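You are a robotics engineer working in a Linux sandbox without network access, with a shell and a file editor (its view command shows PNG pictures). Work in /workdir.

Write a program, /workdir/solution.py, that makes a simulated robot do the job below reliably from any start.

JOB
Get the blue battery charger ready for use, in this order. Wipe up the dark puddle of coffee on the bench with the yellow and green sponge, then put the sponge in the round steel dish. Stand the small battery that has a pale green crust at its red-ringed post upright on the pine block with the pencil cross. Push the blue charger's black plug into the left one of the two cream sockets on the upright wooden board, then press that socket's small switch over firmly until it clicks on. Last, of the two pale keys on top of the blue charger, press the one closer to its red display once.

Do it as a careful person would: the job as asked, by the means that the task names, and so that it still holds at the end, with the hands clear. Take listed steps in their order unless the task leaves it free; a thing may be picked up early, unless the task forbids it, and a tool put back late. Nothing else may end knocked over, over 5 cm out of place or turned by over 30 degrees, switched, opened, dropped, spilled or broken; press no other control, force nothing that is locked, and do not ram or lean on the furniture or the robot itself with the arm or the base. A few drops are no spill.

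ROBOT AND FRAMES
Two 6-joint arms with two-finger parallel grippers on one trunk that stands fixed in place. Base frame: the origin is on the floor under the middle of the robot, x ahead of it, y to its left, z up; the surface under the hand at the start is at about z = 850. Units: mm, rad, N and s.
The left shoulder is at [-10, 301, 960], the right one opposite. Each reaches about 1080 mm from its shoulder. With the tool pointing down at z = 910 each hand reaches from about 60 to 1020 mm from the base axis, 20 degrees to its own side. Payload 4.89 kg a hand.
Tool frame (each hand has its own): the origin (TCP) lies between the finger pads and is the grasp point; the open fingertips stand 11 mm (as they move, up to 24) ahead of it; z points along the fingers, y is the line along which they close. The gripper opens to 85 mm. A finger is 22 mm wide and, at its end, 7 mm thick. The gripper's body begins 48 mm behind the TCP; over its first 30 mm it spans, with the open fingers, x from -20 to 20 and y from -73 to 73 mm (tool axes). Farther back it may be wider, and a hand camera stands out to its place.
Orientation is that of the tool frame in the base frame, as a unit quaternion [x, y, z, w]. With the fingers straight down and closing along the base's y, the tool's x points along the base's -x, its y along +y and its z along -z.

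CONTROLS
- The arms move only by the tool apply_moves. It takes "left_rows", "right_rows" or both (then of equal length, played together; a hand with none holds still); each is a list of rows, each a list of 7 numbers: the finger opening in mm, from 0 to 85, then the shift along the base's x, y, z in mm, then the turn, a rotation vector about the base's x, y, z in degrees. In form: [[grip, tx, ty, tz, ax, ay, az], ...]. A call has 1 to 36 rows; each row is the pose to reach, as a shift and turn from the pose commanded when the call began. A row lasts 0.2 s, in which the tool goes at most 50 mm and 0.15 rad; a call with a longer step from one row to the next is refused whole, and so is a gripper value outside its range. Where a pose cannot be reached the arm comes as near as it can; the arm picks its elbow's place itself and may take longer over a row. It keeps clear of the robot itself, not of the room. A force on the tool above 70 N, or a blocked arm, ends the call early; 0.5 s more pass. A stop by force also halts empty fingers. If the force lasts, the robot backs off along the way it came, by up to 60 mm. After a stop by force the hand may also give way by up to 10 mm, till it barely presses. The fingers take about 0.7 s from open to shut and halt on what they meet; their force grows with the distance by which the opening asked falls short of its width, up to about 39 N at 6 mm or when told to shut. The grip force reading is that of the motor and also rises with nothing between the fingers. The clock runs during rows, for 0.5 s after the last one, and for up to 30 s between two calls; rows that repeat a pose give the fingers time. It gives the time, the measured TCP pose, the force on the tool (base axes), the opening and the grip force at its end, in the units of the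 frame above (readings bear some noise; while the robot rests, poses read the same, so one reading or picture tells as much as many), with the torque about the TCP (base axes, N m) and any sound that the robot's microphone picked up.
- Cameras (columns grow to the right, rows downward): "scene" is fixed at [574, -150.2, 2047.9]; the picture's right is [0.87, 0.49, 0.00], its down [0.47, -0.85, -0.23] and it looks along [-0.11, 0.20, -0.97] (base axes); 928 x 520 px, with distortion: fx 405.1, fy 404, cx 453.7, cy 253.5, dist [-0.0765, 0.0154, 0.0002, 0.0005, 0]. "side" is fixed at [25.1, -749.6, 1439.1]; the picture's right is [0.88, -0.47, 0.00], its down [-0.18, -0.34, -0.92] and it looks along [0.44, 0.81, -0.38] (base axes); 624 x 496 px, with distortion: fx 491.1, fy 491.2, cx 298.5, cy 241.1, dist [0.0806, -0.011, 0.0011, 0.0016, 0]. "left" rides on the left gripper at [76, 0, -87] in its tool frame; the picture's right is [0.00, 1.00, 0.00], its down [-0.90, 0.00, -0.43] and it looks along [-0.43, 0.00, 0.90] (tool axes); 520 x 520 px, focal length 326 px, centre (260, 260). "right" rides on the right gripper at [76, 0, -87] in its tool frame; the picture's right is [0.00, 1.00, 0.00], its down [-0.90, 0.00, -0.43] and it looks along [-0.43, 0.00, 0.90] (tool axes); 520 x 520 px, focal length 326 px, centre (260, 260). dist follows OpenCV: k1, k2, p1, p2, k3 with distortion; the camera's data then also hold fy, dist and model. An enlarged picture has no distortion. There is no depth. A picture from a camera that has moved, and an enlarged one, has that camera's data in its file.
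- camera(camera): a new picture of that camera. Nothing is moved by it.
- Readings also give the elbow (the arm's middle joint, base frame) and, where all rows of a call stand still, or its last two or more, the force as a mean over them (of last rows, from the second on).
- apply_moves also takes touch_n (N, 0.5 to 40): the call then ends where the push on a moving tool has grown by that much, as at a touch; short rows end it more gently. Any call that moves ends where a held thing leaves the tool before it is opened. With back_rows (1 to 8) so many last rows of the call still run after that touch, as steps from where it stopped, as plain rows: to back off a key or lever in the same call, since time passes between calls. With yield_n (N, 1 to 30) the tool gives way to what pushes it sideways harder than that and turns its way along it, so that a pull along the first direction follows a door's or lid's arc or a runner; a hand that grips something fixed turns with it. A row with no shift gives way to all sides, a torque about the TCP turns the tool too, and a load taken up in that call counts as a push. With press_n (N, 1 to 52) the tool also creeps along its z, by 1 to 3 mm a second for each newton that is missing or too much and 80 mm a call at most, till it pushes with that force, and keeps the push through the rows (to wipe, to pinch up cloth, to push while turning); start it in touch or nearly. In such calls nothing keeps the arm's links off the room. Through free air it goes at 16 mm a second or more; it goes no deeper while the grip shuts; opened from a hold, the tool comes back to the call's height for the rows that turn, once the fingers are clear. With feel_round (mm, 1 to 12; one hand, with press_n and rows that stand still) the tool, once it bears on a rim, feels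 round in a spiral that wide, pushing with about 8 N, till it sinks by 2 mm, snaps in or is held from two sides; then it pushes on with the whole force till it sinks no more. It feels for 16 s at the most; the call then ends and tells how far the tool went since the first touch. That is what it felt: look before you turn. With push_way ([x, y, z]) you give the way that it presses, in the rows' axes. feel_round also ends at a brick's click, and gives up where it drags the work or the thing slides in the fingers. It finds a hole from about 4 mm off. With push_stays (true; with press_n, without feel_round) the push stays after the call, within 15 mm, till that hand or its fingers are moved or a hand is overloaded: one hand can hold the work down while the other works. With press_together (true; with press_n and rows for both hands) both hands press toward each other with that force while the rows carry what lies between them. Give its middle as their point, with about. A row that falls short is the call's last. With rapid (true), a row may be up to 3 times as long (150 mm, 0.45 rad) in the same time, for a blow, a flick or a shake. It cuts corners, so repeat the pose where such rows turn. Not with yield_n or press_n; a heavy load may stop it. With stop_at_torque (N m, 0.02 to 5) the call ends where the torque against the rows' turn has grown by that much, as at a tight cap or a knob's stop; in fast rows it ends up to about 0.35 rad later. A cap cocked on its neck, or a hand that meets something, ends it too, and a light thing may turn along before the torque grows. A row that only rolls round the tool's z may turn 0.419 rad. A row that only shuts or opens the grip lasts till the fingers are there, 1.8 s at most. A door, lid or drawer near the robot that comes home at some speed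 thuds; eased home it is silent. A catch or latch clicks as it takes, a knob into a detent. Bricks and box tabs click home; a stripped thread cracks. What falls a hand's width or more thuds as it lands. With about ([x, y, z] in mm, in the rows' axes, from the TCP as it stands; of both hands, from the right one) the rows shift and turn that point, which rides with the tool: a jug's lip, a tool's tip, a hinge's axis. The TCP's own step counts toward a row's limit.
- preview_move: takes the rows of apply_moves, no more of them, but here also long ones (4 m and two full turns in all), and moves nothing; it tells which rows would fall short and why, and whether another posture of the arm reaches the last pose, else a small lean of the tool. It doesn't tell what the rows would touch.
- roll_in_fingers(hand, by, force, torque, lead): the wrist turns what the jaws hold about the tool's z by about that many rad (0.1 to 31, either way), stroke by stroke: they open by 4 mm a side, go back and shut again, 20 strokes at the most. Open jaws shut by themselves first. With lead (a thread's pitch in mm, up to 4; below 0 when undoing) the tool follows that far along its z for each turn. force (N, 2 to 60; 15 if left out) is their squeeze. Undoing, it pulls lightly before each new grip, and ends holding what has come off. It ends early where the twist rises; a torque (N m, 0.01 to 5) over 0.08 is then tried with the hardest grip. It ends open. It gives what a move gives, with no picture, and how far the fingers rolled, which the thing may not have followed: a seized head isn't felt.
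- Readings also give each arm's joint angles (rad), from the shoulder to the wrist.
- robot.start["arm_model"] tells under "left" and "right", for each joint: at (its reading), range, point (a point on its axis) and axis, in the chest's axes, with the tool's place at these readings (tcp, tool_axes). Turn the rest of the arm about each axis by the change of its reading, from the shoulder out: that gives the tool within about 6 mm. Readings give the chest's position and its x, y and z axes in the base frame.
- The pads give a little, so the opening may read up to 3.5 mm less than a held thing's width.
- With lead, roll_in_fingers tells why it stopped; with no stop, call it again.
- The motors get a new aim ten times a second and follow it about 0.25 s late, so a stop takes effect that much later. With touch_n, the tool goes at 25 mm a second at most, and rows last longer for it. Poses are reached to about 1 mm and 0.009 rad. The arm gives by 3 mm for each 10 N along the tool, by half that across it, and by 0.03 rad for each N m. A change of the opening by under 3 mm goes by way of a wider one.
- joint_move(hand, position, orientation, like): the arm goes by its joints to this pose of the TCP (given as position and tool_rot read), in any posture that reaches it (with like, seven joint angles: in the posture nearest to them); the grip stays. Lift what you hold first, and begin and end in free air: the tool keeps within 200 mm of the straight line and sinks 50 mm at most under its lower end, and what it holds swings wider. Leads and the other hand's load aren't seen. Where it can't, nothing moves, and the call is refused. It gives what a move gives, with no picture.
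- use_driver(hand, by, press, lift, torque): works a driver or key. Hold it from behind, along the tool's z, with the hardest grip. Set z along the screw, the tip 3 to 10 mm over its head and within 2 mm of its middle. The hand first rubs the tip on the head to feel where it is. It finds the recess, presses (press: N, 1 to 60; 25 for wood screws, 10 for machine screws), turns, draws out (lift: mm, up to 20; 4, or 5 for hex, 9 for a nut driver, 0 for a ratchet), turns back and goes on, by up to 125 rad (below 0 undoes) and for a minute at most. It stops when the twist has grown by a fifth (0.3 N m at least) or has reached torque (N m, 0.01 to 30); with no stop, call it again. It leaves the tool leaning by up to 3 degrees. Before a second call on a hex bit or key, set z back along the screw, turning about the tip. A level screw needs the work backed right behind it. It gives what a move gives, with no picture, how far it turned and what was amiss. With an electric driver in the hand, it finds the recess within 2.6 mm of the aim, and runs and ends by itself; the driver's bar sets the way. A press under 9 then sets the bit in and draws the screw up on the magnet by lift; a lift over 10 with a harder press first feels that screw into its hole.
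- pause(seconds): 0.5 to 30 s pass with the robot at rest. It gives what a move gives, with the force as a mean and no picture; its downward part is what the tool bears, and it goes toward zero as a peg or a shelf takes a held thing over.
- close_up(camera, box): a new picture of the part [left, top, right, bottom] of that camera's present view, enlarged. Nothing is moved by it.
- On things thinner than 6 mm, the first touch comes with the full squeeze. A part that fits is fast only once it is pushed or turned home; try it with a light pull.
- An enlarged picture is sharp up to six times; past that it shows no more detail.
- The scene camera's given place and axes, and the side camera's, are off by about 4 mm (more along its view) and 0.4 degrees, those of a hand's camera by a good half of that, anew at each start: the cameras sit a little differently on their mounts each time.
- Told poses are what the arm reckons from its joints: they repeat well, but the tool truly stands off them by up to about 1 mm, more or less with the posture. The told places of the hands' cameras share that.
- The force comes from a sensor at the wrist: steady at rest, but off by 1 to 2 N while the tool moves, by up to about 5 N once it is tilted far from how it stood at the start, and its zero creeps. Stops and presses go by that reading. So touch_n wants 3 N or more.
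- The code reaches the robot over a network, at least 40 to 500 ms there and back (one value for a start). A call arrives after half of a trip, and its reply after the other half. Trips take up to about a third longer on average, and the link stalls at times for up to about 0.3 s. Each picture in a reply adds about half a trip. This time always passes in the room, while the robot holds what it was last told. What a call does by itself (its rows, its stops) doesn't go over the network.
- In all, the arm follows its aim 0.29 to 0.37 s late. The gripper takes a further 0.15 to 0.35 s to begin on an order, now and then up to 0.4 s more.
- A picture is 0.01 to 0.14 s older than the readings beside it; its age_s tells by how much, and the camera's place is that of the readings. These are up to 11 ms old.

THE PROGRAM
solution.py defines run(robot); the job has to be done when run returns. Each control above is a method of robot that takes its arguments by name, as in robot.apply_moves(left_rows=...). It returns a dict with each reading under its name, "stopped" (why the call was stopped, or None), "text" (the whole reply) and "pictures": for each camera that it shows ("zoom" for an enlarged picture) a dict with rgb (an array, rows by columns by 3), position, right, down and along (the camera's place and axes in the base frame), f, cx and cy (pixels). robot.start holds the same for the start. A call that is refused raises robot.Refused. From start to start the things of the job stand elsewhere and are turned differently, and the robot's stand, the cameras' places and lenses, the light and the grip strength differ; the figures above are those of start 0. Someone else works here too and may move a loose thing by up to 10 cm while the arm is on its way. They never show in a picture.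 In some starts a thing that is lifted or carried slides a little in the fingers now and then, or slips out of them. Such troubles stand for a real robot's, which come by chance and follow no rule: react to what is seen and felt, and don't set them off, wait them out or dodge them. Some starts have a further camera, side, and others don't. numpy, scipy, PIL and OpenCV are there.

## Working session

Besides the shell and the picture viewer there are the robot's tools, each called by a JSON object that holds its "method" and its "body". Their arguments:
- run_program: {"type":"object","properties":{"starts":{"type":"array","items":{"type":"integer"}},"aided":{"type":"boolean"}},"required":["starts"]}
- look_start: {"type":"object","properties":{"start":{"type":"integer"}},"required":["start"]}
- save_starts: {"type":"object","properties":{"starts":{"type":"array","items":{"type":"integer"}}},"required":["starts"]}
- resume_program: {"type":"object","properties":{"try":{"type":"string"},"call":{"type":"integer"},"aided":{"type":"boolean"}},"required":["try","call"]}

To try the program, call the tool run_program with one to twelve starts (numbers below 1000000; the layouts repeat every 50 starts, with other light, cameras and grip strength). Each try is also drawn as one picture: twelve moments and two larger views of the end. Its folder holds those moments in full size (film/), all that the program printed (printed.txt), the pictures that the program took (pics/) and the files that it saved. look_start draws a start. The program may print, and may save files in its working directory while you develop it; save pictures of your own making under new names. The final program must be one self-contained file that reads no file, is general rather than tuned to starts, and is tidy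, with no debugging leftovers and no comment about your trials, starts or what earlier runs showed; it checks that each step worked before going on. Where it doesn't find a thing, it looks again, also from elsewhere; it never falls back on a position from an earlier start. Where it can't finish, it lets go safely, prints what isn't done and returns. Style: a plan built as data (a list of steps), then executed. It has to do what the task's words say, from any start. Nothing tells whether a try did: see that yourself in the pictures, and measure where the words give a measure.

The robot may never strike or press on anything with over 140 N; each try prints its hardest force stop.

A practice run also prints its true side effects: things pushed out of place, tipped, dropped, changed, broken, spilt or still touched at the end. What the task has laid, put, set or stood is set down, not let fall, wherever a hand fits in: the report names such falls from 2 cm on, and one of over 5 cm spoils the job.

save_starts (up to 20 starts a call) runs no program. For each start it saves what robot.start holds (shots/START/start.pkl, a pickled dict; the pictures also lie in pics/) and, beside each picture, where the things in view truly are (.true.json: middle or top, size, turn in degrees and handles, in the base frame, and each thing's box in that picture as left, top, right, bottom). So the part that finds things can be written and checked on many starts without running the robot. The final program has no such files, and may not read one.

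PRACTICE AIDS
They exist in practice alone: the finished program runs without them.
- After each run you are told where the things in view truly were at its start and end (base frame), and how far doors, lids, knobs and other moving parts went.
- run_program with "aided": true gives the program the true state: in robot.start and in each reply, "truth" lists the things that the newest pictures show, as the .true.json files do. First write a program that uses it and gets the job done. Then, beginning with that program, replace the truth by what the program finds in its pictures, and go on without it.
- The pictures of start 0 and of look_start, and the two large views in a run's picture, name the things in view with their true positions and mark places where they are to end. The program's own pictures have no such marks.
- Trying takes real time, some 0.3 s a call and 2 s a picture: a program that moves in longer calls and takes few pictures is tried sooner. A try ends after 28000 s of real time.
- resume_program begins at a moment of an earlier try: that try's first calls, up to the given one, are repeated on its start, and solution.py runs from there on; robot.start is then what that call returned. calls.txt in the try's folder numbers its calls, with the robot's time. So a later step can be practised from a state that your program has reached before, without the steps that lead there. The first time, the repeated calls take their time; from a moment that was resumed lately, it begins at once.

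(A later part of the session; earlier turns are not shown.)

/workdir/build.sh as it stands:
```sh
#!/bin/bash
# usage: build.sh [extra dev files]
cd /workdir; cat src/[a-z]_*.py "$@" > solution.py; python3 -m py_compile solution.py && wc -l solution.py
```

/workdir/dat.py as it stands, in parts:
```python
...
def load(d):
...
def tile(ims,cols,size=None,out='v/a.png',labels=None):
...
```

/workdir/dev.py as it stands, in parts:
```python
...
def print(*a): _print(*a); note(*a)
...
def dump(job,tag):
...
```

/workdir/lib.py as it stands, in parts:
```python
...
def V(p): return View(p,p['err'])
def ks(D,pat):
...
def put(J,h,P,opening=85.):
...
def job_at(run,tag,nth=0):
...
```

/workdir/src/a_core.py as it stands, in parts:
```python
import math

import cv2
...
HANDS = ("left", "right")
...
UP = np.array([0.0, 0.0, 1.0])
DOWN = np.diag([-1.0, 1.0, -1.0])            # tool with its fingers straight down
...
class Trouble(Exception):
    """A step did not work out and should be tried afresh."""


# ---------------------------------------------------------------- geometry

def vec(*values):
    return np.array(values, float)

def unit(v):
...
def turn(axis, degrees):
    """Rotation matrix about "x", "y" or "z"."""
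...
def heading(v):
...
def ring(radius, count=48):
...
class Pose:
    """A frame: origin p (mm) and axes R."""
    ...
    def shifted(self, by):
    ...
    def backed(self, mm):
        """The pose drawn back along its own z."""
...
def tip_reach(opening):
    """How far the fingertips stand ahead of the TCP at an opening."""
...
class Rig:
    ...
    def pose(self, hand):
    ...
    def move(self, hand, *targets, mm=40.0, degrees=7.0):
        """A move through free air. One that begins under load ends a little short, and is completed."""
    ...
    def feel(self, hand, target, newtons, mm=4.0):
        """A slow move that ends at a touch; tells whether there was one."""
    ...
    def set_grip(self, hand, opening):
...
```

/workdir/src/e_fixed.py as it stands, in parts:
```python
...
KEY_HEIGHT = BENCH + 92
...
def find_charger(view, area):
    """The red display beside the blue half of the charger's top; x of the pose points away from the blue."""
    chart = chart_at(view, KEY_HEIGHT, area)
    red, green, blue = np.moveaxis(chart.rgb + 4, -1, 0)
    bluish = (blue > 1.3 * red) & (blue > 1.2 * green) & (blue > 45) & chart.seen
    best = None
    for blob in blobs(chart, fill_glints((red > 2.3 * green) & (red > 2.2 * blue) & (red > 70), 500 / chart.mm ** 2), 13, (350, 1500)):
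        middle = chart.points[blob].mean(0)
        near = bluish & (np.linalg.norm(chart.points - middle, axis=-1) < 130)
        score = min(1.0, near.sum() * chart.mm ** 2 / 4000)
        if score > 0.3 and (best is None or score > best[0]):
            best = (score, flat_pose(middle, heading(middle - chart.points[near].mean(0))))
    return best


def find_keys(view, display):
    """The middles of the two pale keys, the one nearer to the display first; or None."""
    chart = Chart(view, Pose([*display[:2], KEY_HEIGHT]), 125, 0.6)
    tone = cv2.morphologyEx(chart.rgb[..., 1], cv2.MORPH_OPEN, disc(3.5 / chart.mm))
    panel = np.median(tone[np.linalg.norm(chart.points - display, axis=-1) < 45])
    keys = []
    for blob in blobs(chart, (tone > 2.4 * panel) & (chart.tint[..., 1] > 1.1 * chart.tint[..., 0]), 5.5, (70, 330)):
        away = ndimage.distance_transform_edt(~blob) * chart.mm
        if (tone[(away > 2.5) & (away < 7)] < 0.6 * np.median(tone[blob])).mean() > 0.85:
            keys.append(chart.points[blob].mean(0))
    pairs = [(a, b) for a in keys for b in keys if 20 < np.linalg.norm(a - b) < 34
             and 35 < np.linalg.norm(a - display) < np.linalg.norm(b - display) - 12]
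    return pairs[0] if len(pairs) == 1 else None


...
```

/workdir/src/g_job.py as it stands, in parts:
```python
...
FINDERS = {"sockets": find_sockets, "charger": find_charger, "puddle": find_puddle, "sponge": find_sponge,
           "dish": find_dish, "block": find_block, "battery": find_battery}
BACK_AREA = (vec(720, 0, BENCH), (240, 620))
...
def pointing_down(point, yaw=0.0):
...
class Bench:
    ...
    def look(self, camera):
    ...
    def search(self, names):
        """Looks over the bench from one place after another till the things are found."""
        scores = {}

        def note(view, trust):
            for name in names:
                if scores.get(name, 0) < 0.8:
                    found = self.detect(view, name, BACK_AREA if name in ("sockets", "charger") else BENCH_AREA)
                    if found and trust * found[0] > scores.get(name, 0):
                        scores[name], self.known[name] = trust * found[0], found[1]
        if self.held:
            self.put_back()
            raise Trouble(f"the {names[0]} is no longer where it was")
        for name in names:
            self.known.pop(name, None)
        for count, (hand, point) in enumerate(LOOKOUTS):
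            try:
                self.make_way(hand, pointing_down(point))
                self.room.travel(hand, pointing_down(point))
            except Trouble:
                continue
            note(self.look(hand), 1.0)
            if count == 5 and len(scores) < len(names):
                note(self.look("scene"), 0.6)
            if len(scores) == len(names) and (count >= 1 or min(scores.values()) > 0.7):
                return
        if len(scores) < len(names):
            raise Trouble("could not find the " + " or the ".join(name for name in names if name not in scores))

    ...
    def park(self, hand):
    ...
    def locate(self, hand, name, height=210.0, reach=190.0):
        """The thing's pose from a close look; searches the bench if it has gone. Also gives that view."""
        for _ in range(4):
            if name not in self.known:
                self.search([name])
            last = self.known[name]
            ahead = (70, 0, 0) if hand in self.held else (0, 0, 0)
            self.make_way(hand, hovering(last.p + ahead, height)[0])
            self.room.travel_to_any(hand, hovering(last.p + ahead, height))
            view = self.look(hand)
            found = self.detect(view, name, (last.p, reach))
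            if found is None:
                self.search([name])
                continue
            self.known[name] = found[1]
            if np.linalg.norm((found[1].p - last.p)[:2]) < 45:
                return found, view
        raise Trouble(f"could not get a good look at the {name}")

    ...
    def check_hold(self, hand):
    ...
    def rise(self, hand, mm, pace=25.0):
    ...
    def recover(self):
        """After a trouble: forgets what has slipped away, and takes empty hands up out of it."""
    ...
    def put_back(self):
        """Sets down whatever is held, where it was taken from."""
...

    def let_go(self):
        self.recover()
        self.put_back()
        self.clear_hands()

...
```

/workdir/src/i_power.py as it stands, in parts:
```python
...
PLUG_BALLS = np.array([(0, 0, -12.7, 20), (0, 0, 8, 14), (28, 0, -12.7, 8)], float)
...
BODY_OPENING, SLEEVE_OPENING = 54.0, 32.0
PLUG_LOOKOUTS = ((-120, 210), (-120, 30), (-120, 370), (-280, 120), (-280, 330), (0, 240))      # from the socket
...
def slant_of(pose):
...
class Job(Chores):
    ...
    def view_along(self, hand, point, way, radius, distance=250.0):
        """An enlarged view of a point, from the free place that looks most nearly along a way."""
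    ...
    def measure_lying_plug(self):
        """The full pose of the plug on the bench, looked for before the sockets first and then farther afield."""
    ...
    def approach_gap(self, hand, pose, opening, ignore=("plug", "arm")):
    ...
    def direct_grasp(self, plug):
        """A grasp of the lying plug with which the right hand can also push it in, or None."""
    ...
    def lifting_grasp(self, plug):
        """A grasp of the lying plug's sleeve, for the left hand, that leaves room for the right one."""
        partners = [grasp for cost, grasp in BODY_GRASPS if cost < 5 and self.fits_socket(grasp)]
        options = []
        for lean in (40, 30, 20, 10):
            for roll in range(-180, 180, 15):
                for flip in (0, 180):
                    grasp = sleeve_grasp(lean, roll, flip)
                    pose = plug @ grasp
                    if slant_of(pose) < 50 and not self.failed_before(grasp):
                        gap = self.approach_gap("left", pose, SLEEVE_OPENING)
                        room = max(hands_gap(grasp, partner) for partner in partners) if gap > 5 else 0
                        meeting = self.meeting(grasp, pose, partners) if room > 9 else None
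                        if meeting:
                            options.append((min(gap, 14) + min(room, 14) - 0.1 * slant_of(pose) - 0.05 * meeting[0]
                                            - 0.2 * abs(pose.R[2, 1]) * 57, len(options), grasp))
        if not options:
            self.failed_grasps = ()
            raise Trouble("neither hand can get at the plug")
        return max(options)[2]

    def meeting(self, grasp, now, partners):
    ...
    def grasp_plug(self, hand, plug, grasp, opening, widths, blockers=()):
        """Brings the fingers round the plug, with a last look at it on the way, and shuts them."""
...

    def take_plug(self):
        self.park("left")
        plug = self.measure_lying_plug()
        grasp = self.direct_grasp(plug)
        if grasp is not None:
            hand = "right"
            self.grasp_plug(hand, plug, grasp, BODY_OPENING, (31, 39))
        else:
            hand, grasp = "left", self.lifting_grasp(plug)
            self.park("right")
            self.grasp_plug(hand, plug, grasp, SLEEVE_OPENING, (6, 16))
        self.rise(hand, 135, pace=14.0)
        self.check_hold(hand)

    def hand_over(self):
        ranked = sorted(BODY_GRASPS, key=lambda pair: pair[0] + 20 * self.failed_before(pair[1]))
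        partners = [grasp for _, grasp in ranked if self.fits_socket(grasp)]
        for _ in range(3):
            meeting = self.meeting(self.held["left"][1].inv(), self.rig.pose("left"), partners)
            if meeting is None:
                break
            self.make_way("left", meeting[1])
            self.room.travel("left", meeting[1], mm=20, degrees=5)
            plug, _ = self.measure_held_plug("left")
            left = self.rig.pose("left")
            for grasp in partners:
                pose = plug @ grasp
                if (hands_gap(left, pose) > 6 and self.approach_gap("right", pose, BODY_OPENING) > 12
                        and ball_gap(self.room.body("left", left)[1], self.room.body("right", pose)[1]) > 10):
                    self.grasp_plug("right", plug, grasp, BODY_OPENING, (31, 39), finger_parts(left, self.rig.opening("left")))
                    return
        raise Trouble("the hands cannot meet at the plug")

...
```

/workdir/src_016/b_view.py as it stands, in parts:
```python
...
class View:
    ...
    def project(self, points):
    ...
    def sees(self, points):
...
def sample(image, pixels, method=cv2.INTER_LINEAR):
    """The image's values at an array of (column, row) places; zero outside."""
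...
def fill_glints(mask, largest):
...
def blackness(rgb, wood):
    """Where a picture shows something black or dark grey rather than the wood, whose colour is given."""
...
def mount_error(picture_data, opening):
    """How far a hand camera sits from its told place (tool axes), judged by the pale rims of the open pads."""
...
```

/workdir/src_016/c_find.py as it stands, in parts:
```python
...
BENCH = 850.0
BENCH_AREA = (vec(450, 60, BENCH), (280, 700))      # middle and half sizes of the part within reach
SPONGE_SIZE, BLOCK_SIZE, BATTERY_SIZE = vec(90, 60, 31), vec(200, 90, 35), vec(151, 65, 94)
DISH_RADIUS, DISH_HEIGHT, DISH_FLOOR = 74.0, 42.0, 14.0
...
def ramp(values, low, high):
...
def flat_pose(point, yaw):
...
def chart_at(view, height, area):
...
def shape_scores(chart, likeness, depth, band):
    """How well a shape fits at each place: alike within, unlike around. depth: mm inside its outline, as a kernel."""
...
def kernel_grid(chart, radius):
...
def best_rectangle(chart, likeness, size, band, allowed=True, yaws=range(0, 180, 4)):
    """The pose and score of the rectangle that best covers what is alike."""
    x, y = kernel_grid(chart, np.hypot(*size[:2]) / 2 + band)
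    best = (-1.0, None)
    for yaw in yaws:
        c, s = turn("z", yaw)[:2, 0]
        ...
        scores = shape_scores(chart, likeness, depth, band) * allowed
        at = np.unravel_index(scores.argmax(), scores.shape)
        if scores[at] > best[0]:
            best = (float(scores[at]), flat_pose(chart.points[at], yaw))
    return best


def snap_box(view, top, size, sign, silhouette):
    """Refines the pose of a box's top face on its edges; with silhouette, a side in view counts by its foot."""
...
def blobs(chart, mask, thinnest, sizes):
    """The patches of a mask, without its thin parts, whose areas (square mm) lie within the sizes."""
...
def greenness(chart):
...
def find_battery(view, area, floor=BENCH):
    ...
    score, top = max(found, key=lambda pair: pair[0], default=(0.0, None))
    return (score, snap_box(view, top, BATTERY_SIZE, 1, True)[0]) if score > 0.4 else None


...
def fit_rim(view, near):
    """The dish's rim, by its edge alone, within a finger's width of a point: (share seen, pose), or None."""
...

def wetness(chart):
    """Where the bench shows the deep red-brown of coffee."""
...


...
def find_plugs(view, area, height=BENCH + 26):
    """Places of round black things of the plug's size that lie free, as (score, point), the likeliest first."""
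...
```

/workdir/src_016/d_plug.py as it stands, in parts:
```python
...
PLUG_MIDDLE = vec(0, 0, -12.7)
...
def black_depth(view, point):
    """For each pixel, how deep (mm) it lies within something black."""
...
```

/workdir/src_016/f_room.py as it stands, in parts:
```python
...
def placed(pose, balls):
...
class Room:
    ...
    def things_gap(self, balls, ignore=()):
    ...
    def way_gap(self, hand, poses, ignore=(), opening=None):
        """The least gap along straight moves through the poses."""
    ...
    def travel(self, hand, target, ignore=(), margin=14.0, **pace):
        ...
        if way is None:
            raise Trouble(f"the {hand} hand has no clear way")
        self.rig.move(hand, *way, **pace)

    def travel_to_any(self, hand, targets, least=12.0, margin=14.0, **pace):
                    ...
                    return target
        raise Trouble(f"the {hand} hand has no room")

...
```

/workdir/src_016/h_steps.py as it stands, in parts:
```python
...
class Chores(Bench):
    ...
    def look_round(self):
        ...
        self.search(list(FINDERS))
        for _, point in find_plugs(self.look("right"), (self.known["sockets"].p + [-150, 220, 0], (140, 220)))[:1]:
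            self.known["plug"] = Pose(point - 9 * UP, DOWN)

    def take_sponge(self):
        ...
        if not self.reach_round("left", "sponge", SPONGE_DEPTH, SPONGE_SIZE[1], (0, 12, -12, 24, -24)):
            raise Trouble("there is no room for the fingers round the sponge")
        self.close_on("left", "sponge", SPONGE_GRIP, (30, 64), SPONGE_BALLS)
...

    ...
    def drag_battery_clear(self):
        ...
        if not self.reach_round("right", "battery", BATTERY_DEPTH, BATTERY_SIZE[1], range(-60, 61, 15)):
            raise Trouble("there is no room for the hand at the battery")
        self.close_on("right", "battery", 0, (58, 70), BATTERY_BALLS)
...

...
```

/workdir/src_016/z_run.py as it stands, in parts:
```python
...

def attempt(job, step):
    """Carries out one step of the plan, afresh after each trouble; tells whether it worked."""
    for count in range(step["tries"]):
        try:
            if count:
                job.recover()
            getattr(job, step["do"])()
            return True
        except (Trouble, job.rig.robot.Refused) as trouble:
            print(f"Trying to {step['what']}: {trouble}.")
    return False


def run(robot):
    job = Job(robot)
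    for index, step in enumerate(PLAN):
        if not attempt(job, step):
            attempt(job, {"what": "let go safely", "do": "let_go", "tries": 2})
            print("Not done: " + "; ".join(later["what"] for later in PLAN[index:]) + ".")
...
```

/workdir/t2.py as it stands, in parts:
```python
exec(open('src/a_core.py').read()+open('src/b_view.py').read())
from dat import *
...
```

```bash
cd /workdir && cat > mkviews.py <<'E'
from lib import *
import json,glob,re
TRUTH={}
for d in glob.glob('shots/*'):
    s=int(d.split('/')[1]); T=TRUTH.setdefault(s%50,{})
    for f in glob.glob(d+'/pics/*.true.json'):
        j=json.load(open(f)); j=j if isinstance(j,list) else j.get('things',j)
        for t in j: T[t['name']]=t['centre']
VS=[]
for d in sorted(glob.glob('shots/*')):
    s=int(d.split('/')[1]); st=pickle.load(open(d+'/start.pkl','rb'))
    for h in HANDS:
        p=dict(st['pictures'][h]); p['err']=mount_error(p,st[h+'_opening'])[0]; p['jpg']=cv2.imencode('.png',p.pop('rgb'))[1]; VS.append((f's{s}{h[0]}',s%50,p))
for r in sorted(glob.glob('runs/01[4-9]_*')+glob.glob('runs/02*_*')):
    try: D=pickle.load(open(r+'/data.pkl','rb'))
    except Exception: continue
    s=int(r.split('start')[1])
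    if s%50 not in TRUTH: continue
    for k in ks(D,'search < look_round')[:2]: VS.append((f"{r[5:8]}_{s}{D[k]['cam'][0]}",s%50,{a:b for a,b in D[k].items() if a!='truth'}))
pickle.dump((TRUTH,VS),open('views.pkl','wb')); print(len(VS))
E
python3 mkviews.py
cat > t25.py <<'E'
from lib import *
import sys
from multiprocessing import Pool
TRUTH,VS=pickle.load(open('views.pkl','rb'))
NAME={'dish':('steel parts dish',(0,0)),'charger':('rate key',(49,36)),'block':('marked pine block',(0,0)),'sponge':('sponge',(0,0)),'battery':('gate battery',(0,0)),'sockets':('inner bench outlet',(-18,0)),'puddle':('inner bench outlet',(-139,399))}
def view(p):
    p=dict(p); p['rgb']=cv2.imdecode(p['jpg'],1); return V(p)
def one(a):
    tag,l,p=a; n=sys.argv[1]; v=view(p); tr=np.array(TRUTH[l][NAME[n][0]],float); tr[:2]+=NAME[n][1]
    f=FINDERS[n](v,BACK_AREA if n in('sockets','charger') else BENCH_AREA)
    vis=v.sees(tr+np.c_[ring(25,8),np.zeros(8)]).all()
    return tag,vis,(None if not f else (f[0],np.linalg.norm((f[1].p-tr)[:2]),f[1].p))
if __name__=='__main__':
    with Pool(2) as P: R=P.map(one,VS)
    good=[r[2][0] for r in R if r[2] and r[2][1]<30]
    print(sys.argv[1],'good',len(good),np.percentile(good,[0,5,25,50]).round(2),'err95 %.1f'%np.percentile([r[2][1] for r in R if r[2] and r[2][1]<30],95))
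    print(' missed',[r[0] for r in R if r[1] and not r[2]])
    print(' false',[(r[0],'vis' if r[1] else '',round(r[2][0],2),r[2][2][:2].round().tolist()) for r in R if r[2] and r[2][1]>=30])
E
for n in dish charger sockets puddle; do python3 t25.py $n; done
```

```text
172
dish good 90 [0.57 0.66 0.75 0.84] err95 4.6
 missed []
 false [('s10r', '', 0.41, [529.0, -576.0]), ('s120r', '', 0.41, [530.0, -524.0]), ('s124r', '', 0.53, [318.0, 192.0]), ('s128r', '', 0.4, [528.0, -365.0]), ('s129r', '', 0.42, [740.0, -237.0]), ('s14r', '', 0.45, [735.0, -291.0]), ('s16r', '', 0.41, [736.0, -236.0]), ('s17r', '', 0.42, [737.0, -296.0]), ('s18r', '', 0.7, [368.0, 274.0]), ('s19l', '', 0.45, [603.0, 628.0]), ('s4r', '', 0.49, [593.0, -547.0]), ('s75r', '', 0.53, [291.0, 235.0]), ('s78r', '', 0.45, [529.0, -374.0]), ('s8r', '', 0.45, [738.0, -244.0]), ('014_14r', '', 0.46, [332.0, 186.0]), ('014_17r', '', 0.67, [334.0, 200.0]), ('014_8r', '', 0.53, [359.0, 227.0]), ('015_55r', '', 0.45, [155.0, 114.0]), ('015_65r', '', 0.52, [300.0, 201.0]), ('016_58r', '', 0.48, [363.0, 231.0]), ('016_61r', '', 0.46, [200.0, 121.0]), ('016_66r', '', 0.41, [153.0, 109.0]), ('016_67r', '', 0.67, [333.0, 203.0]), ('017_23r', '', 0.5, [577.0, -529.0]), ('017_25r', '', 0.45, [185.0, -559.0]), ('017_26l', 'vis', 0.6, [442.0, -99.0])]
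charger good 82 [1. 1. 1. 1.] err95 6.9
 missed []
 false [('s126l', 'vis', 1.0, [788.0, 147.0]), ('s3l', 'vis', 1.0, [798.0, 142.0]), ('s76l', 'vis', 1.0, [793.0, 144.0]), ('017_23l', 'vis', 1.0, [842.0, 97.0])]
sockets good 29 [0.67 0.67 1.2  1.2 ] err95 25.0
 missed ['s0r', 's10r', 's11r', 's12r', 's120r', 's121r', 's124r', 's125r', 's129r', 's14r', 's15l', 's15r', 's17r', 's19r', 's2r', 's3r', 's5r', 's7r', 's70r', 's73r', 's75r', 's76r', 's77l', 's77r', 's79r', 's8r', 's9r', '014_13r', '014_14r', '014_17r', '014_19r', '014_6r', '014_62r', '015_19r', '015_52r', '015_6r', '015_62r', '015_63r', '016_13r', '016_54r', '016_56r', '016_61r', '016_64r', '016_67r', '016_69r']
 false []
puddle good 164 [0.36 0.57 0.75 0.79] err95 10.9
 missed ['s4r', '015_11r', '016_11r']
 false []
```

```bash
cd /workdir && cat > t26.py <<'E'
from t25 import *
def cands(view,area):
    chart = chart_at(view, BENCH + DISH_HEIGHT, area)
    red, green, blue = np.moveaxis(chart.tint + 0.02, -1, 0)
    steel = np.maximum(ramp(blue / red, 1.2, 1.65) * ramp(blue, 0.7, 1.1), greenness(chart))
    x, y = kernel_grid(chart, DISH_RADIUS + 24)
    scores = shape_scores(chart, steel, DISH_RADIUS - np.hypot(x, y), 24.0)
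    peaks=(scores==ndimage.maximum_filter(scores,int(80/chart.mm)))&(scores>0.25)
    out=[]
    for s,p in zip(scores[peaks],chart.points[peaks]):
        r=fit_rim(view,p)
        if r:
            near=(np.linalg.norm(chart.points-r[1].p,axis=-1)<60)&chart.seen
            out.append((s,r[0],r[1].p,view.sees(r[1].p+np.c_[ring(74),np.zeros(48)]).mean(),blackness(chart.rgb,chart.wood)[near].mean() if near.any() else -1))
    return out
def one(a):
    tag,l,p=a; v=view(p); tr=np.array(TRUTH[l]['steel parts dish'],float)
    return [(tag,np.linalg.norm((c[2]-tr)[:2])<15,c[0],c[1],c[3],c[4]) for c in cands(v,BENCH_AREA)]
if __name__=='__main__':
    with Pool(2) as P: R=sum(P.map(one,VS),[])
    T=np.array([r[2:] for r in R if r[1]]); print('true',len(T)); print(np.percentile(T,[0,3,10,50,90,100],axis=0).round(2))
    print(sorted([(round(r[3],2),round(float(r[2]),2),round(r[4],2),round(r[5],2),r[0]) for r in R if r[1]])[:8])
    print('false'); print(sorted([(round(r[3],2),round(float(r[2]),2),round(r[4],2),round(r[5],2),r[0]) for r in R if not r[1]],reverse=True)[:30])
E
python3 t26.py | sed 's/np.float64//g'
```

```text
true 91
[[0.57 0.58 0.33 0.  ]
 [0.63 0.6  0.38 0.  ]
 [0.68 0.63 0.42 0.01]
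 [0.84 0.86 1.   0.08]
 [0.9  0.98 1.   0.13]
 [0.92 1.   1.   0.33]]
[(0.58, 0.81, (1.0), (0.19), '014_16l'), (0.58, 0.82, (1.0), (0.13), '016_69l'), (0.59, 0.75, (1.0), (0.08), 's71l'), (0.6, 0.87, (1.0), (0.21), '017_28l'), (0.61, 0.81, (1.0), (0.07), 's9l'), (0.61, 0.86, (1.0), (0.04), 's128l'), (0.62, 0.9, (1.0), (0.05), '014_7l'), (0.63, 0.71, (1.0), (0.08), '017_24l')]
false
[(0.8, 0.42, (0.6), (0.3), '015_59l'), (0.69, 0.55, (0.46), (0.84), 's125l'), (0.68, 0.54, (0.5), (0.22), '016_50l'), (0.68, 0.29, (0.56), (0.25), 's11l'), (0.67, 0.41, (0.67), (0.34), '015_55l'), (0.67, 0.41, (0.65), (0.17), '017_20l'), (0.66, 0.43, (0.42), (0.65), 's1l'), (0.66, 0.37, (0.6), (0.0), 's19r'), (0.66, 0.28, (0.35), (0.61), '016_11r'), (0.65, 0.48, (0.46), (0.22), '015_60l'), (0.64, 0.32, (0.54), (0.22), '017_27l'), (0.63, 0.31, (0.6), (0.16), 's74l'), (0.63, 0.31, (0.5), (0.39), '016_61l'), (0.63, 0.28, (0.35), (0.61), '015_11r'), (0.62, 0.42, (0.54), (0.17), 's71l'), (0.62, 0.41, (0.65), (0.33), '014_3l'), (0.62, 0.34, (0.42), (0.53), 's74l'), (0.62, 0.31, (0.33), (0.04), 's12l'), (0.61, 0.52, (1.0), (0.15), '016_67l'), (0.61, 0.52, (0.42), (0.78), '015_65r'), (0.61, 0.49, (0.46), (0.15), '015_59l'), (0.61, 0.44, (0.42), (0.08), 's10l'), (0.61, 0.42, (0.65), (0.14), '017_27l'), (0.61, 0.37, (0.5), (0.16), 's5l'), (0.61, 0.27, (0.33), (0.79), 's121l'), (0.6, 0.57, (0.52), (0.17), '017_23l'), (0.6, 0.49, (0.56), (0.12), '016_56l'), (0.6, 0.46, (0.42), (0.21), 's3l'), (0.6, 0.41, (1.0), (0.25), 's17l'), (0.6, 0.26, (0.77), (0.0), 's15r')]
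```

```bash
cd /workdir && cat > t27.py <<'E'
from t25 import *
def cands(view,area):
    chart = chart_at(view, KEY_HEIGHT, area)
    red, green, blue = np.moveaxis(chart.rgb + 4, -1, 0)
    bluish = (blue > 1.3 * red) & (blue > 1.2 * green) & (blue > 45) & chart.seen
    reds=(red > 2.3 * green) & (red > 2.2 * blue) & (red > 70); out=[]
    for blob in blobs(chart, fill_glints(reds, 500 / chart.mm ** 2), 13, (350, 1500)):
        middle = chart.points[blob].mean(0)
        near = bluish & (np.linalg.norm(chart.points - middle, axis=-1) < 130)
        away = ndimage.distance_transform_edt(~blob) * chart.mm
        rg=(away>3)&(away<10)
        out.append((middle,blob.sum()*chart.mm**2,reds[blob].mean(),near.sum()*chart.mm**2,blackness(chart.rgb,chart.wood)[rg].mean(),reds[rg].mean()))
    return out
def one(a):
    tag,l,p=a; v=view(p); tr=np.array(TRUTH[l]['rate key'],float)+[49,36,0]
    return [(tag,np.linalg.norm((c[0]-tr)[:2])<25,*c[1:]) for c in cands(v,BACK_AREA)]
if __name__=='__main__':
    with Pool(2) as P: R=sum(P.map(one,VS),[])
    np.set_printoptions(suppress=True)
    T=np.array([r[2:] for r in R if r[1]]); print('true',len(T)); print(np.percentile(T,[0,3,10,50,90,100],axis=0).round(2))
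    print('false'); print(np.array([r[2:] for r in R if not r[1] and r[4]>800]).round(2))
E
python3 t27.py
```

```text
true 86
[[  593.75     1.    4562.5      0.01     0.  ]
 [  870.62     1.    8856.88     0.08     0.  ]
 [ 1153.12     1.   13781.25     0.3      0.  ]
 [ 1243.75     1.   17137.5      0.64     0.  ]
 [ 1337.5      1.   18618.75     0.79     0.  ]
 [ 1431.25     1.   19200.       0.89     0.34]]
false
[[  531.25     0.99  6837.5      0.       0.26]
 [ 1137.5      0.97  4662.5      0.06     0.19]
 [  800.       1.    6068.75     0.       0.29]
 [  387.5      0.77  6243.75     0.       0.28]
 [  606.25     0.92  6068.75     0.       0.21]
 [  493.75     0.9   6162.5      0.       0.26]
 [  587.5      1.    5781.25     0.       0.28]
 [  400.       0.98 11412.5      0.22     0.19]
 [  831.25     1.    5081.25     0.02     0.15]
 [  906.25     0.99  5868.75     0.       0.22]
 [  806.25     0.88  5687.5      0.       0.21]
 [  706.25     1.    6000.       0.       0.28]
 [  443.75     1.    6475.       0.       0.33]
 [  681.25     0.99  4931.25     0.07     0.24]
 [  800.       0.98  6237.5      0.       0.23]
 [  375.       0.97 10181.25     0.36     0.16]
 [  550.       1.    6275.       0.       0.26]
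 [  612.5      1.    4787.5      0.       0.25]
 [  437.5      0.99  6350.       0.       0.36]
 [  506.25     1.    6943.75     0.       0.29]
 [  837.5      1.    6212.5      0.       0.25]
 [  487.5      0.83  5581.25     0.       0.21]
 [  393.75     0.98  6600.       0.       0.31]
 [  575.       1.    4818.75     0.       0.3 ]
 [  718.75     0.94  5912.5      0.       0.22]
 [  537.5      0.97 10700.       0.42     0.08]
 [  693.75     0.98  5262.5      0.       0.22]
 [  631.25     0.94  6268.75     0.       0.26]
 [ 1162.5      0.98  5050.       0.04     0.18]
 [  631.25     1.    4068.75     0.04     0.33]
 [ 1050.       1.    4043.75     0.02     0.15]
 [  456.25     0.96  4956.25     0.       0.33]
 [  431.25     1.    5337.5      0.       0.3 ]
 [  400.       0.97  3825.       0.       0.32]
 [  893.75     0.99  4806.25     0.01     0.18]
 [  668.75     0.95  3925.       0.       0.23]
 [  987.5      0.97  4918.75     0.02     0.15]
 [ 1050.       1.    4056.25     0.02     0.14]
 [  531.25     0.95  4643.75     0.       0.27]
 [  775.       1.    5006.25     0.       0.2 ]
 [  731.25     0.97  4056.25     0.       0.21]
 [  731.25     0.89  4481.25     0.       0.21]
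 [  675.       1.    5068.75     0.       0.22]
 [  993.75     0.99  4193.75     0.01     0.16]
 [  456.25     0.99  4962.5      0.       0.32]
 [  518.75     1.    5768.75     0.       0.28]
 [  375.       1.    4712.5      0.       0.33]
 [ 1250.       1.    4206.25     0.06     0.15]
 [ 1143.75     1.    4200.       0.02     0.13]
 [ 1031.25     1.    4568.75     0.01     0.13]
 [  600.       0.88 10237.5      0.38     0.12]
 [ 1200.       1.    4475.       0.03     0.11]
 [  831.25     1.    4600.       0.       0.19]
 [  712.5      0.97  4862.5      0.       0.22]
 [  612.5      0.98  6193.75     0.       0.28]]
```

```bash
cd /workdir && cat > ed.py <<'E'
def sub(f,a,b):
    s=open('src/'+f).read(); assert s.count(a)==1,(f,a,s.count(a)); open('src/'+f,'w').write(s.replace(a,b))
def between(f,a,b,new):
    s=open('src/'+f).read(); i=s.index(a); j=s.index(b,i); open('src/'+f,'w').write(s[:i]+new+s[j:])
E
python3 - <<'E'
from ed import *
between('c_find.py','''    at = np.unravel_index(scores.argmax(), scores.shape)
    rim = fit_rim''','def wetness','''    peaks, found = (scores == ndimage.maximum_filter(scores, int(80 / chart.mm))) & (scores > 0.4), []
    for score, point in zip(scores[peaks], chart.points[peaks]):
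        rim = fit_rim(view, point)
        if rim:
            shown = view.sees(rim[1](np.c_[ring(DISH_RADIUS), np.zeros(48)])).mean()
            found.append((float(score * (0.5 + 0.5 * shown)), rim[1]))
    return max(found, key=lambda pair: pair[0], default=None)


''')
sub('c_find.py','return (score, snap_box(view, top, BATTERY_SIZE, 1, True)[0]) if score > 0.4 else None','return (0.5 + 0.5 * score, snap_box(view, top, BATTERY_SIZE, 1, True)[0]) if score > 0.4 else None')
between('e_fixed.py','''    best = None
    for blob in blobs(chart, fill_glints((red''','def find_keys','''    reds, best = (red > 2.3 * green) & (red > 2.2 * blue) & (red > 70), None
    for blob in blobs(chart, fill_glints(reds, 500 / chart.mm ** 2), 13, (350, 1600)):
        middle, away = chart.points[blob].mean(0), ndimage.distance_transform_edt(~blob) * chart.mm
        near = bluish & (np.linalg.norm(chart.points - middle, axis=-1) < 130)
        alone = 0.3 + 0.7 * ramp(reds[(away > 3) & (away < 10)].mean(), 0.12, 0.02)
        score = min(1.0, near.sum() * chart.mm ** 2 / 12000) * alone
        if score > 0.25 and (best is None or score > best[0]):
            best = (float(score), flat_pose(middle, heading(middle - chart.points[near].mean(0))))
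    return best


''')
sub('g_job.py','''            if len(scores) == len(names) and (count >= 1 or min(scores.values()) > 0.7):''','''            if len(scores) == len(names) and (count >= 4 or min(scores.values()) > 0.7):''')
E
for n in dish charger battery block sponge; do python3 t25.py $n | cut -c1-900; done
```

```text
dish good 90 [0.42 0.49 0.68 0.8 ] err95 4.6
 missed []
 false [('s1r', '', 0.35, [742.0, -436.0]), ('s10r', '', 0.37, [529.0, -576.0]), ('s120r', '', 0.4, [530.0, -524.0]), ('s123r', '', 0.3, [556.0, -531.0]), ('s124l', '', 0.44, [741.0, 176.0]), ('s124r', '', 0.42, [318.0, 192.0]), ('s128r', '', 0.38, [528.0, -365.0]), ('s129r', '', 0.42, [740.0, -237.0]), ('s14r', '', 0.45, [735.0, -291.0]), ('s16r', '', 0.41, [736.0, -236.0]), ('s17r', '', 0.39, [737.0, -296.0]), ('s18r', '', 0.52, [368.0, 274.0]), ('s19l', '', 0.4, [742.0, 209.0]), ('s4r', '', 0.39, [593.0, -547.0]), ('s5r', '', 0.4, [533.0, -473.0]), ('s75r', '', 0.37, [291.0, 235.0]), ('s78r', '', 0.4, [529.0, -374.0]), ('s8r', '', 0.45, [738.0, -244.0]), ('014_11r', '', 0.38, [590.0, -551.0]), ('014_14r', '', 0.35, [332.0, 186.0]), ('014_17r', '', 0.5, [334.0, 200.0]), ('014_8r', '', 0.38, [359.0, 227.0]), ('015_11r', '', 0.37, [589.0, -550.0]), ('015_52r', '', 0.29, [170.0, -10.0]), 
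charger good 84 [0.3  0.88 1.   1.  ] err95 6.6
 missed []
 false []
battery good 93 [0.7  0.73 0.79 0.82] err95 7.9
 missed ['s12l', 's125l', 's4l', 's6l']
 false []
block good 166 [0.5  0.7  0.82 0.89] err95 4.4
 missed ['015_52l']
 false [('014_19l', '', 0.42, [668.0, 693.0]), ('015_19l', '', 0.42, [668.0, 693.0]), ('015_59l', '', 0.54, [214.0, -31.0]), ('016_69l', '', 0.4, [449.0, 759.0])]
sponge good 139 [0.67 0.86 0.97 0.99] err95 8.8
 missed []
 false []
```

```bash
cd /workdir && python3 - <<'E'
from ed import *
sub('a_core.py','''    """A step did not work out and should be tried afresh."""
''','''    """A step did not work out and should be tried afresh."""


class NoRoom(Trouble):
    """By what is known of the bench, a hand cannot get where it must."""
''')
sub('f_room.py','raise Trouble(f"the {hand} hand has no clear way")','raise NoRoom(f"the {hand} hand has no clear way")')
sub('f_room.py','raise Trouble(f"the {hand} hand has no room")','raise NoRoom(f"the {hand} hand has no room")')
sub('h_steps.py','raise Trouble("there is no room for the fingers round the sponge")','raise NoRoom("there is no room for the fingers round the sponge")')
sub('h_steps.py','raise Trouble("there is no room for the hand at the battery")','raise NoRoom("there is no room for the hand at the battery")')
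sub('g_job.py','''        for name in names:
            self.known.pop(name, None)
''','')
sub('g_job.py','''            if name not in self.known:
                self.search([name])
''','')
sub('g_job.py','''    def let_go(self):''','''    def look_afresh(self):
        self.put_back()
        self.search(["dish", "block", "sponge", "battery", "charger"])

    def let_go(self):''')
sub('h_steps.py','''        for _, point in find_plugs(self.look("right"), (self.known["sockets"].p + [-150, 220, 0], (140, 220)))[:1]:
            self.known["plug"] = Pose(point - 9 * UP, DOWN)
''','''        self.room.travel("right", pointing_down(self.known["sockets"].p + [-230, 120, 280]))
        for _, point in find_plugs(self.look("right"), (self.known["sockets"].p + [-150, 220, 0], (140, 220))):
            if self.room.things_gap(np.array([[*point, 0]])) > 8:
                self.known["plug"] = Pose(point - 9 * UP, DOWN)
                break
''')
between('z_run.py','def attempt','def run(robot)','''def attempt(job, step):
    """Carries out one step of the plan, afresh after each trouble; tells whether it worked."""
    last = None
    for _ in range(step["tries"]):
        try:
            if last:
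                job.recover()
            if isinstance(last, NoRoom):
                job.look_afresh()
            getattr(job, step["do"])()
            return True
        except (Trouble, job.rig.robot.Refused) as trouble:
            print(f"Trying to {step['what']}: {trouble}.")
            last = trouble
    return False


''')
open('src/d_plug.py','a').write('''

def trace_lead(views, plug):
    """Frames along the lead, x pointing along it, as it is followed outward from the plug's sleeve."""
    depths = [black_depth(view, plug.p) for view in views]
    span = np.linspace(-0.3, 0.3, 11)
    bends = np.stack(np.meshgrid([1.0], span, span), -1).reshape(-1, 3)
    point, way, frames = plug(PLUG_MIDDLE + [31, 0, 0]), plug.R[:, 0], []
    for _ in range(10):
        side = unit(np.cross(UP, way))
        frames.append(Pose(point, np.stack([way, side, np.cross(way, side)], 1)))
        ways = bends @ frames[-1].R.T
        ahead = point + ways[:, None] * vec(6, 10, 14)[:, None]
        votes = sum(np.minimum(sample(depth, view.project(ahead)), 3.5).mean(1) for view, depth in zip(views, depths))
        if votes.max() < 1.6 * len(views):
            break
        way = unit(ways[(votes - 6 * (bends[:, 1:] ** 2).sum(1)).argmax()])
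        point = point + 9 * way
    return frames
''')
sub('i_power.py','''        if not options:
            self.failed_grasps = ()
            raise Trouble("neither hand can get at the plug")
        return max(options)[2]
''','''        return max(options)[2] if options else None
''')
sub('i_power.py','''        """A grasp of the lying plug's sleeve, for the left hand, that leaves room for the right one."""''','''        """A grasp of the lying plug's sleeve, for the left hand, that leaves room for the right one; or None."""''')
between('i_power.py','    def take_plug(self):','    def hand_over','''    def draw_plug_clear(self, plug):
        """Pinches the lead where the hand has room, and slides the plug away from what stands near it."""
        middle = plug(PLUG_MIDDLE + [55, 0, 0])
        views = [self.view_along("right", middle, plug.R[:, 0] * along + np.cross(UP, plug.R[:, 0]) * across - UP, 100)
                 for along, across in ((-0.3, 0.7), (-0.3, -0.7), (0, 0))]
        pinches = []
        for count, frame in enumerate(trace_lead(views, plug)):
            for roll, pitch, flip in itertools.product((0, 20, -20, 35, -35), (0, 25, -25), (0, 180)):
                R = turn("z", heading(frame.R[:, 0])) @ turn("x", roll) @ turn("y", pitch) @ turn("z", flip) @ DOWN
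                pinch = Pose(frame.p, R).backed(tip_reach(0) - min(12.0, frame.p[2] - BENCH))
                pinches.append((1.2 * count + 0.1 * slant_of(pinch), len(pinches), pinch))
        pinch = next((pinch for _, _, pinch in sorted(pinches)
                      if self.approach_gap("right", pinch, SLEEVE_OPENING) > 4.5), None)
        if pinch is None:
            raise NoRoom("neither hand can get at the plug or its lead")
        balls, free = placed(plug, PLUG_BALLS), self.known["sockets"].p[:2] + PLUG_LOOKOUTS[0]

        def merit(shift):
            gaps = [self.room.things_gap(balls + [*(part * shift), 0], ("plug",)) for part in (0, 0.3, 0.6, 1)]
            blocked = min(gaps) < min(gaps[0], 0) - 2 or self.room.way_gap("right", [pinch, pinch.shifted(shift)], ("plug",), 8) < 2
            return min(gaps[-1], 70) - 0.2 * np.linalg.norm((plug.p + shift)[:2] - free) - 500 * blocked
        shift = max((60 * turn("z", way)[:, 0] for way in range(0, 360, 15)), key=merit)
        self.room.travel("right", pinch.backed(75), ignore=("plug",))
        self.rig.set_grip("right", SLEEVE_OPENING)
        self.rig.feel("right", pinch, 5.0, mm=5.0)
        self.rig.set_grip("right", 0)
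        self.rig.feel("right", self.rig.pose("right").shifted(shift + 3 * UP), 12.0, mm=5.0)
        self.rig.set_grip("right", SLEEVE_OPENING)
        self.rig.move("right", self.rig.pose("right").backed(90), mm=20)
        self.known["plug"], self.failed_grasps = plug.shifted(shift), ()

    def take_plug(self):
        self.park("left")
        plug = self.measure_lying_plug()
        hand, grasp = "right", self.direct_grasp(plug)
        if grasp is None:
            hand, grasp = "left", self.lifting_grasp(plug)
        if grasp is None:
            self.draw_plug_clear(plug)
            raise Trouble("the plug had to be drawn clear first")
        if hand == "right":
            self.grasp_plug(hand, plug, grasp, BODY_OPENING, (31, 39))
        else:
            self.park("right")
            self.grasp_plug(hand, plug, grasp, SLEEVE_OPENING, (6, 16))
        self.rise(hand, 135, pace=14.0)
        self.check_hold(hand)

''')
sub('a_core.py','import math\n','import itertools\nimport math\n')
E
cat > t28.py <<'E'
from lib import *
import sys
ims=[]
for r in sys.argv[1:]:
    D=load('runs/'+r); fk=[k for k in D if isinstance(k,str) and k.startswith('fit')][0]; n=int(fk[3:]); plug=Pose(D[fk]['p'],D[fk]['R'])
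    K=[k for k in ks(D,'measure_lying_plug') if k<=n][-4:]; vs=[V(D[k]) for k in K]
    F=trace_lead([vs[0],vs[1],vs[3]],plug); print(r,len(F),F[-1].p.round(),[round(f.p[2]) for f in F])
    m=vs[0].rgb.copy()
    for f in F: cv2.circle(m,tuple(vs[0].project(f.p).round().astype(int).tolist()),1,(0,255,0),-1)
    c=vs[0].project(F[0].p).astype(int); ims.append(np.pad(m,((99,99),(99,99),(0,0)))[c[1]:c[1]+198,c[0]:c[0]+198])
tile(ims,5,220)
E
python3 t28.py 017_start21 017_start20 017_start22 017_start23 017_start24 017_start25 017_start27 017_start28 017_start29 016_start13
```

```text
017_start21 5 [459.  61. 879.] [879, 880, 881, 880, 879]
017_start20 3 [546.   9. 911.] [899, 906, 911]
017_start22 2 [572.  41. 882.] [882, 882]
017_start23 10 [ 657. -175.  831.] [881, 881, 878, 872, 867, 861, 854, 846, 839, 831]
017_start24 5 [488. -60. 875.] [881, 883, 883, 880, 875]
017_start25 10 [603.  17. 848.] [881, 880, 877, 871, 865, 858, 853, 850, 849, 848]
017_start27 3 [495. -78. 895.] [889, 894, 895]
017_start28 4 [586. -19. 879.] [881, 881, 881, 879]
017_start29 7 [478.  20. 860.] [882, 881, 878, 874, 869, 864, 860]
016_start13 5 [538.  27. 873.] [878, 879, 879, 876, 873]
```

View /workdir/v/a.png

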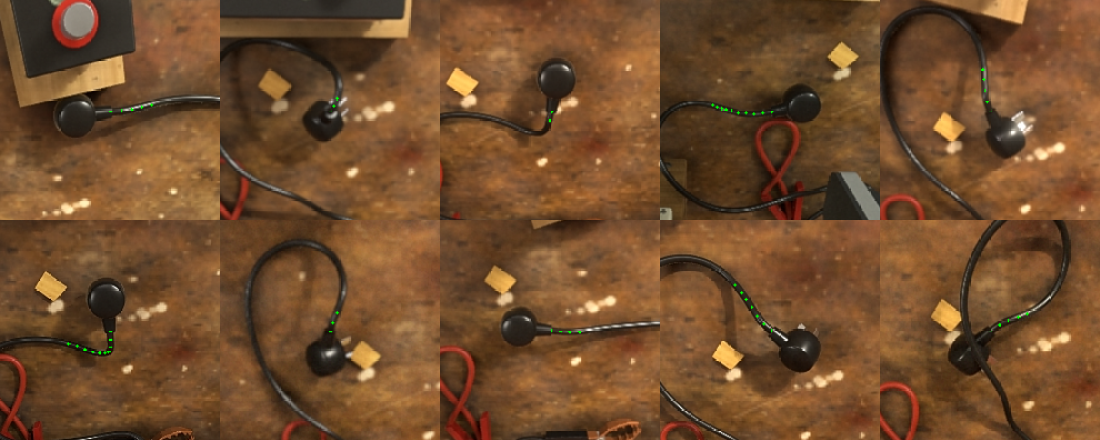

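```bash
cd /workdir && python3 - <<'E'
from ed import *
sub('d_plug.py','''        point = point + 9 * way
''','''        point = np.maximum(point + 9 * way, [-np.inf, -np.inf, BENCH + 4])
''')
E
cat > t29.py <<'E'
from lib import *
import time
r='017_start21'; D=load('runs/'+r); fk=[k for k in D if isinstance(k,str) and k.startswith('fit')][0]; n=int(fk[3:]); plug=Pose(D[fk]['p'],D[fk]['R'])
K=[k for k in ks(D,'measure_lying_plug') if k<=n][-4:]; vs=[V(D[k]) for k in K]; it=iter([vs[0],vs[1],vs[3]])
J=job_at(r,'take_plug'); J.known['plug']=plug
J.view_along=lambda *a: next(it)
def play(h,poses,**o): put(J,h,poses[-1],J.rig.grip[h]); print(h,poses[-1].p.round(),round(slant_of(poses[-1])),J.rig.grip[h],o)
J.rig.play=play
t=time.time(); print(J.direct_grasp(plug),J.lifting_grasp(plug)); J.draw_plug_clear(plug); print(time.time()-t,J.known['plug'].p, J.direct_grasp(J.known['plug']),J.lifting_grasp(J.known['plug']))
E
python3 t29.py && ./build.sh dev.py
```

```text
None None
right [459.  61. 966.] 0 85.0 {}
right [459.  61. 966.] 0 32.0 {}
right [459.  61. 891.] 0 32.0 {'touch_n': 5.0}
right [459.  61. 891.] 0 0.0 {}
right [519.  61. 894.] 0 0.0 {'touch_n': 12.0}
right [519.  61. 894.] 0 32.0 {}
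right [519.  61. 984.] 0 32.0 {}
0.6039574146270752 [528.21176272  -5.67084543 866.97763642] <lib.Pose object at 0x7f3deba3de50> <lib.Pose object at 0x7f3de8c84c50>
2281 solution.py
```

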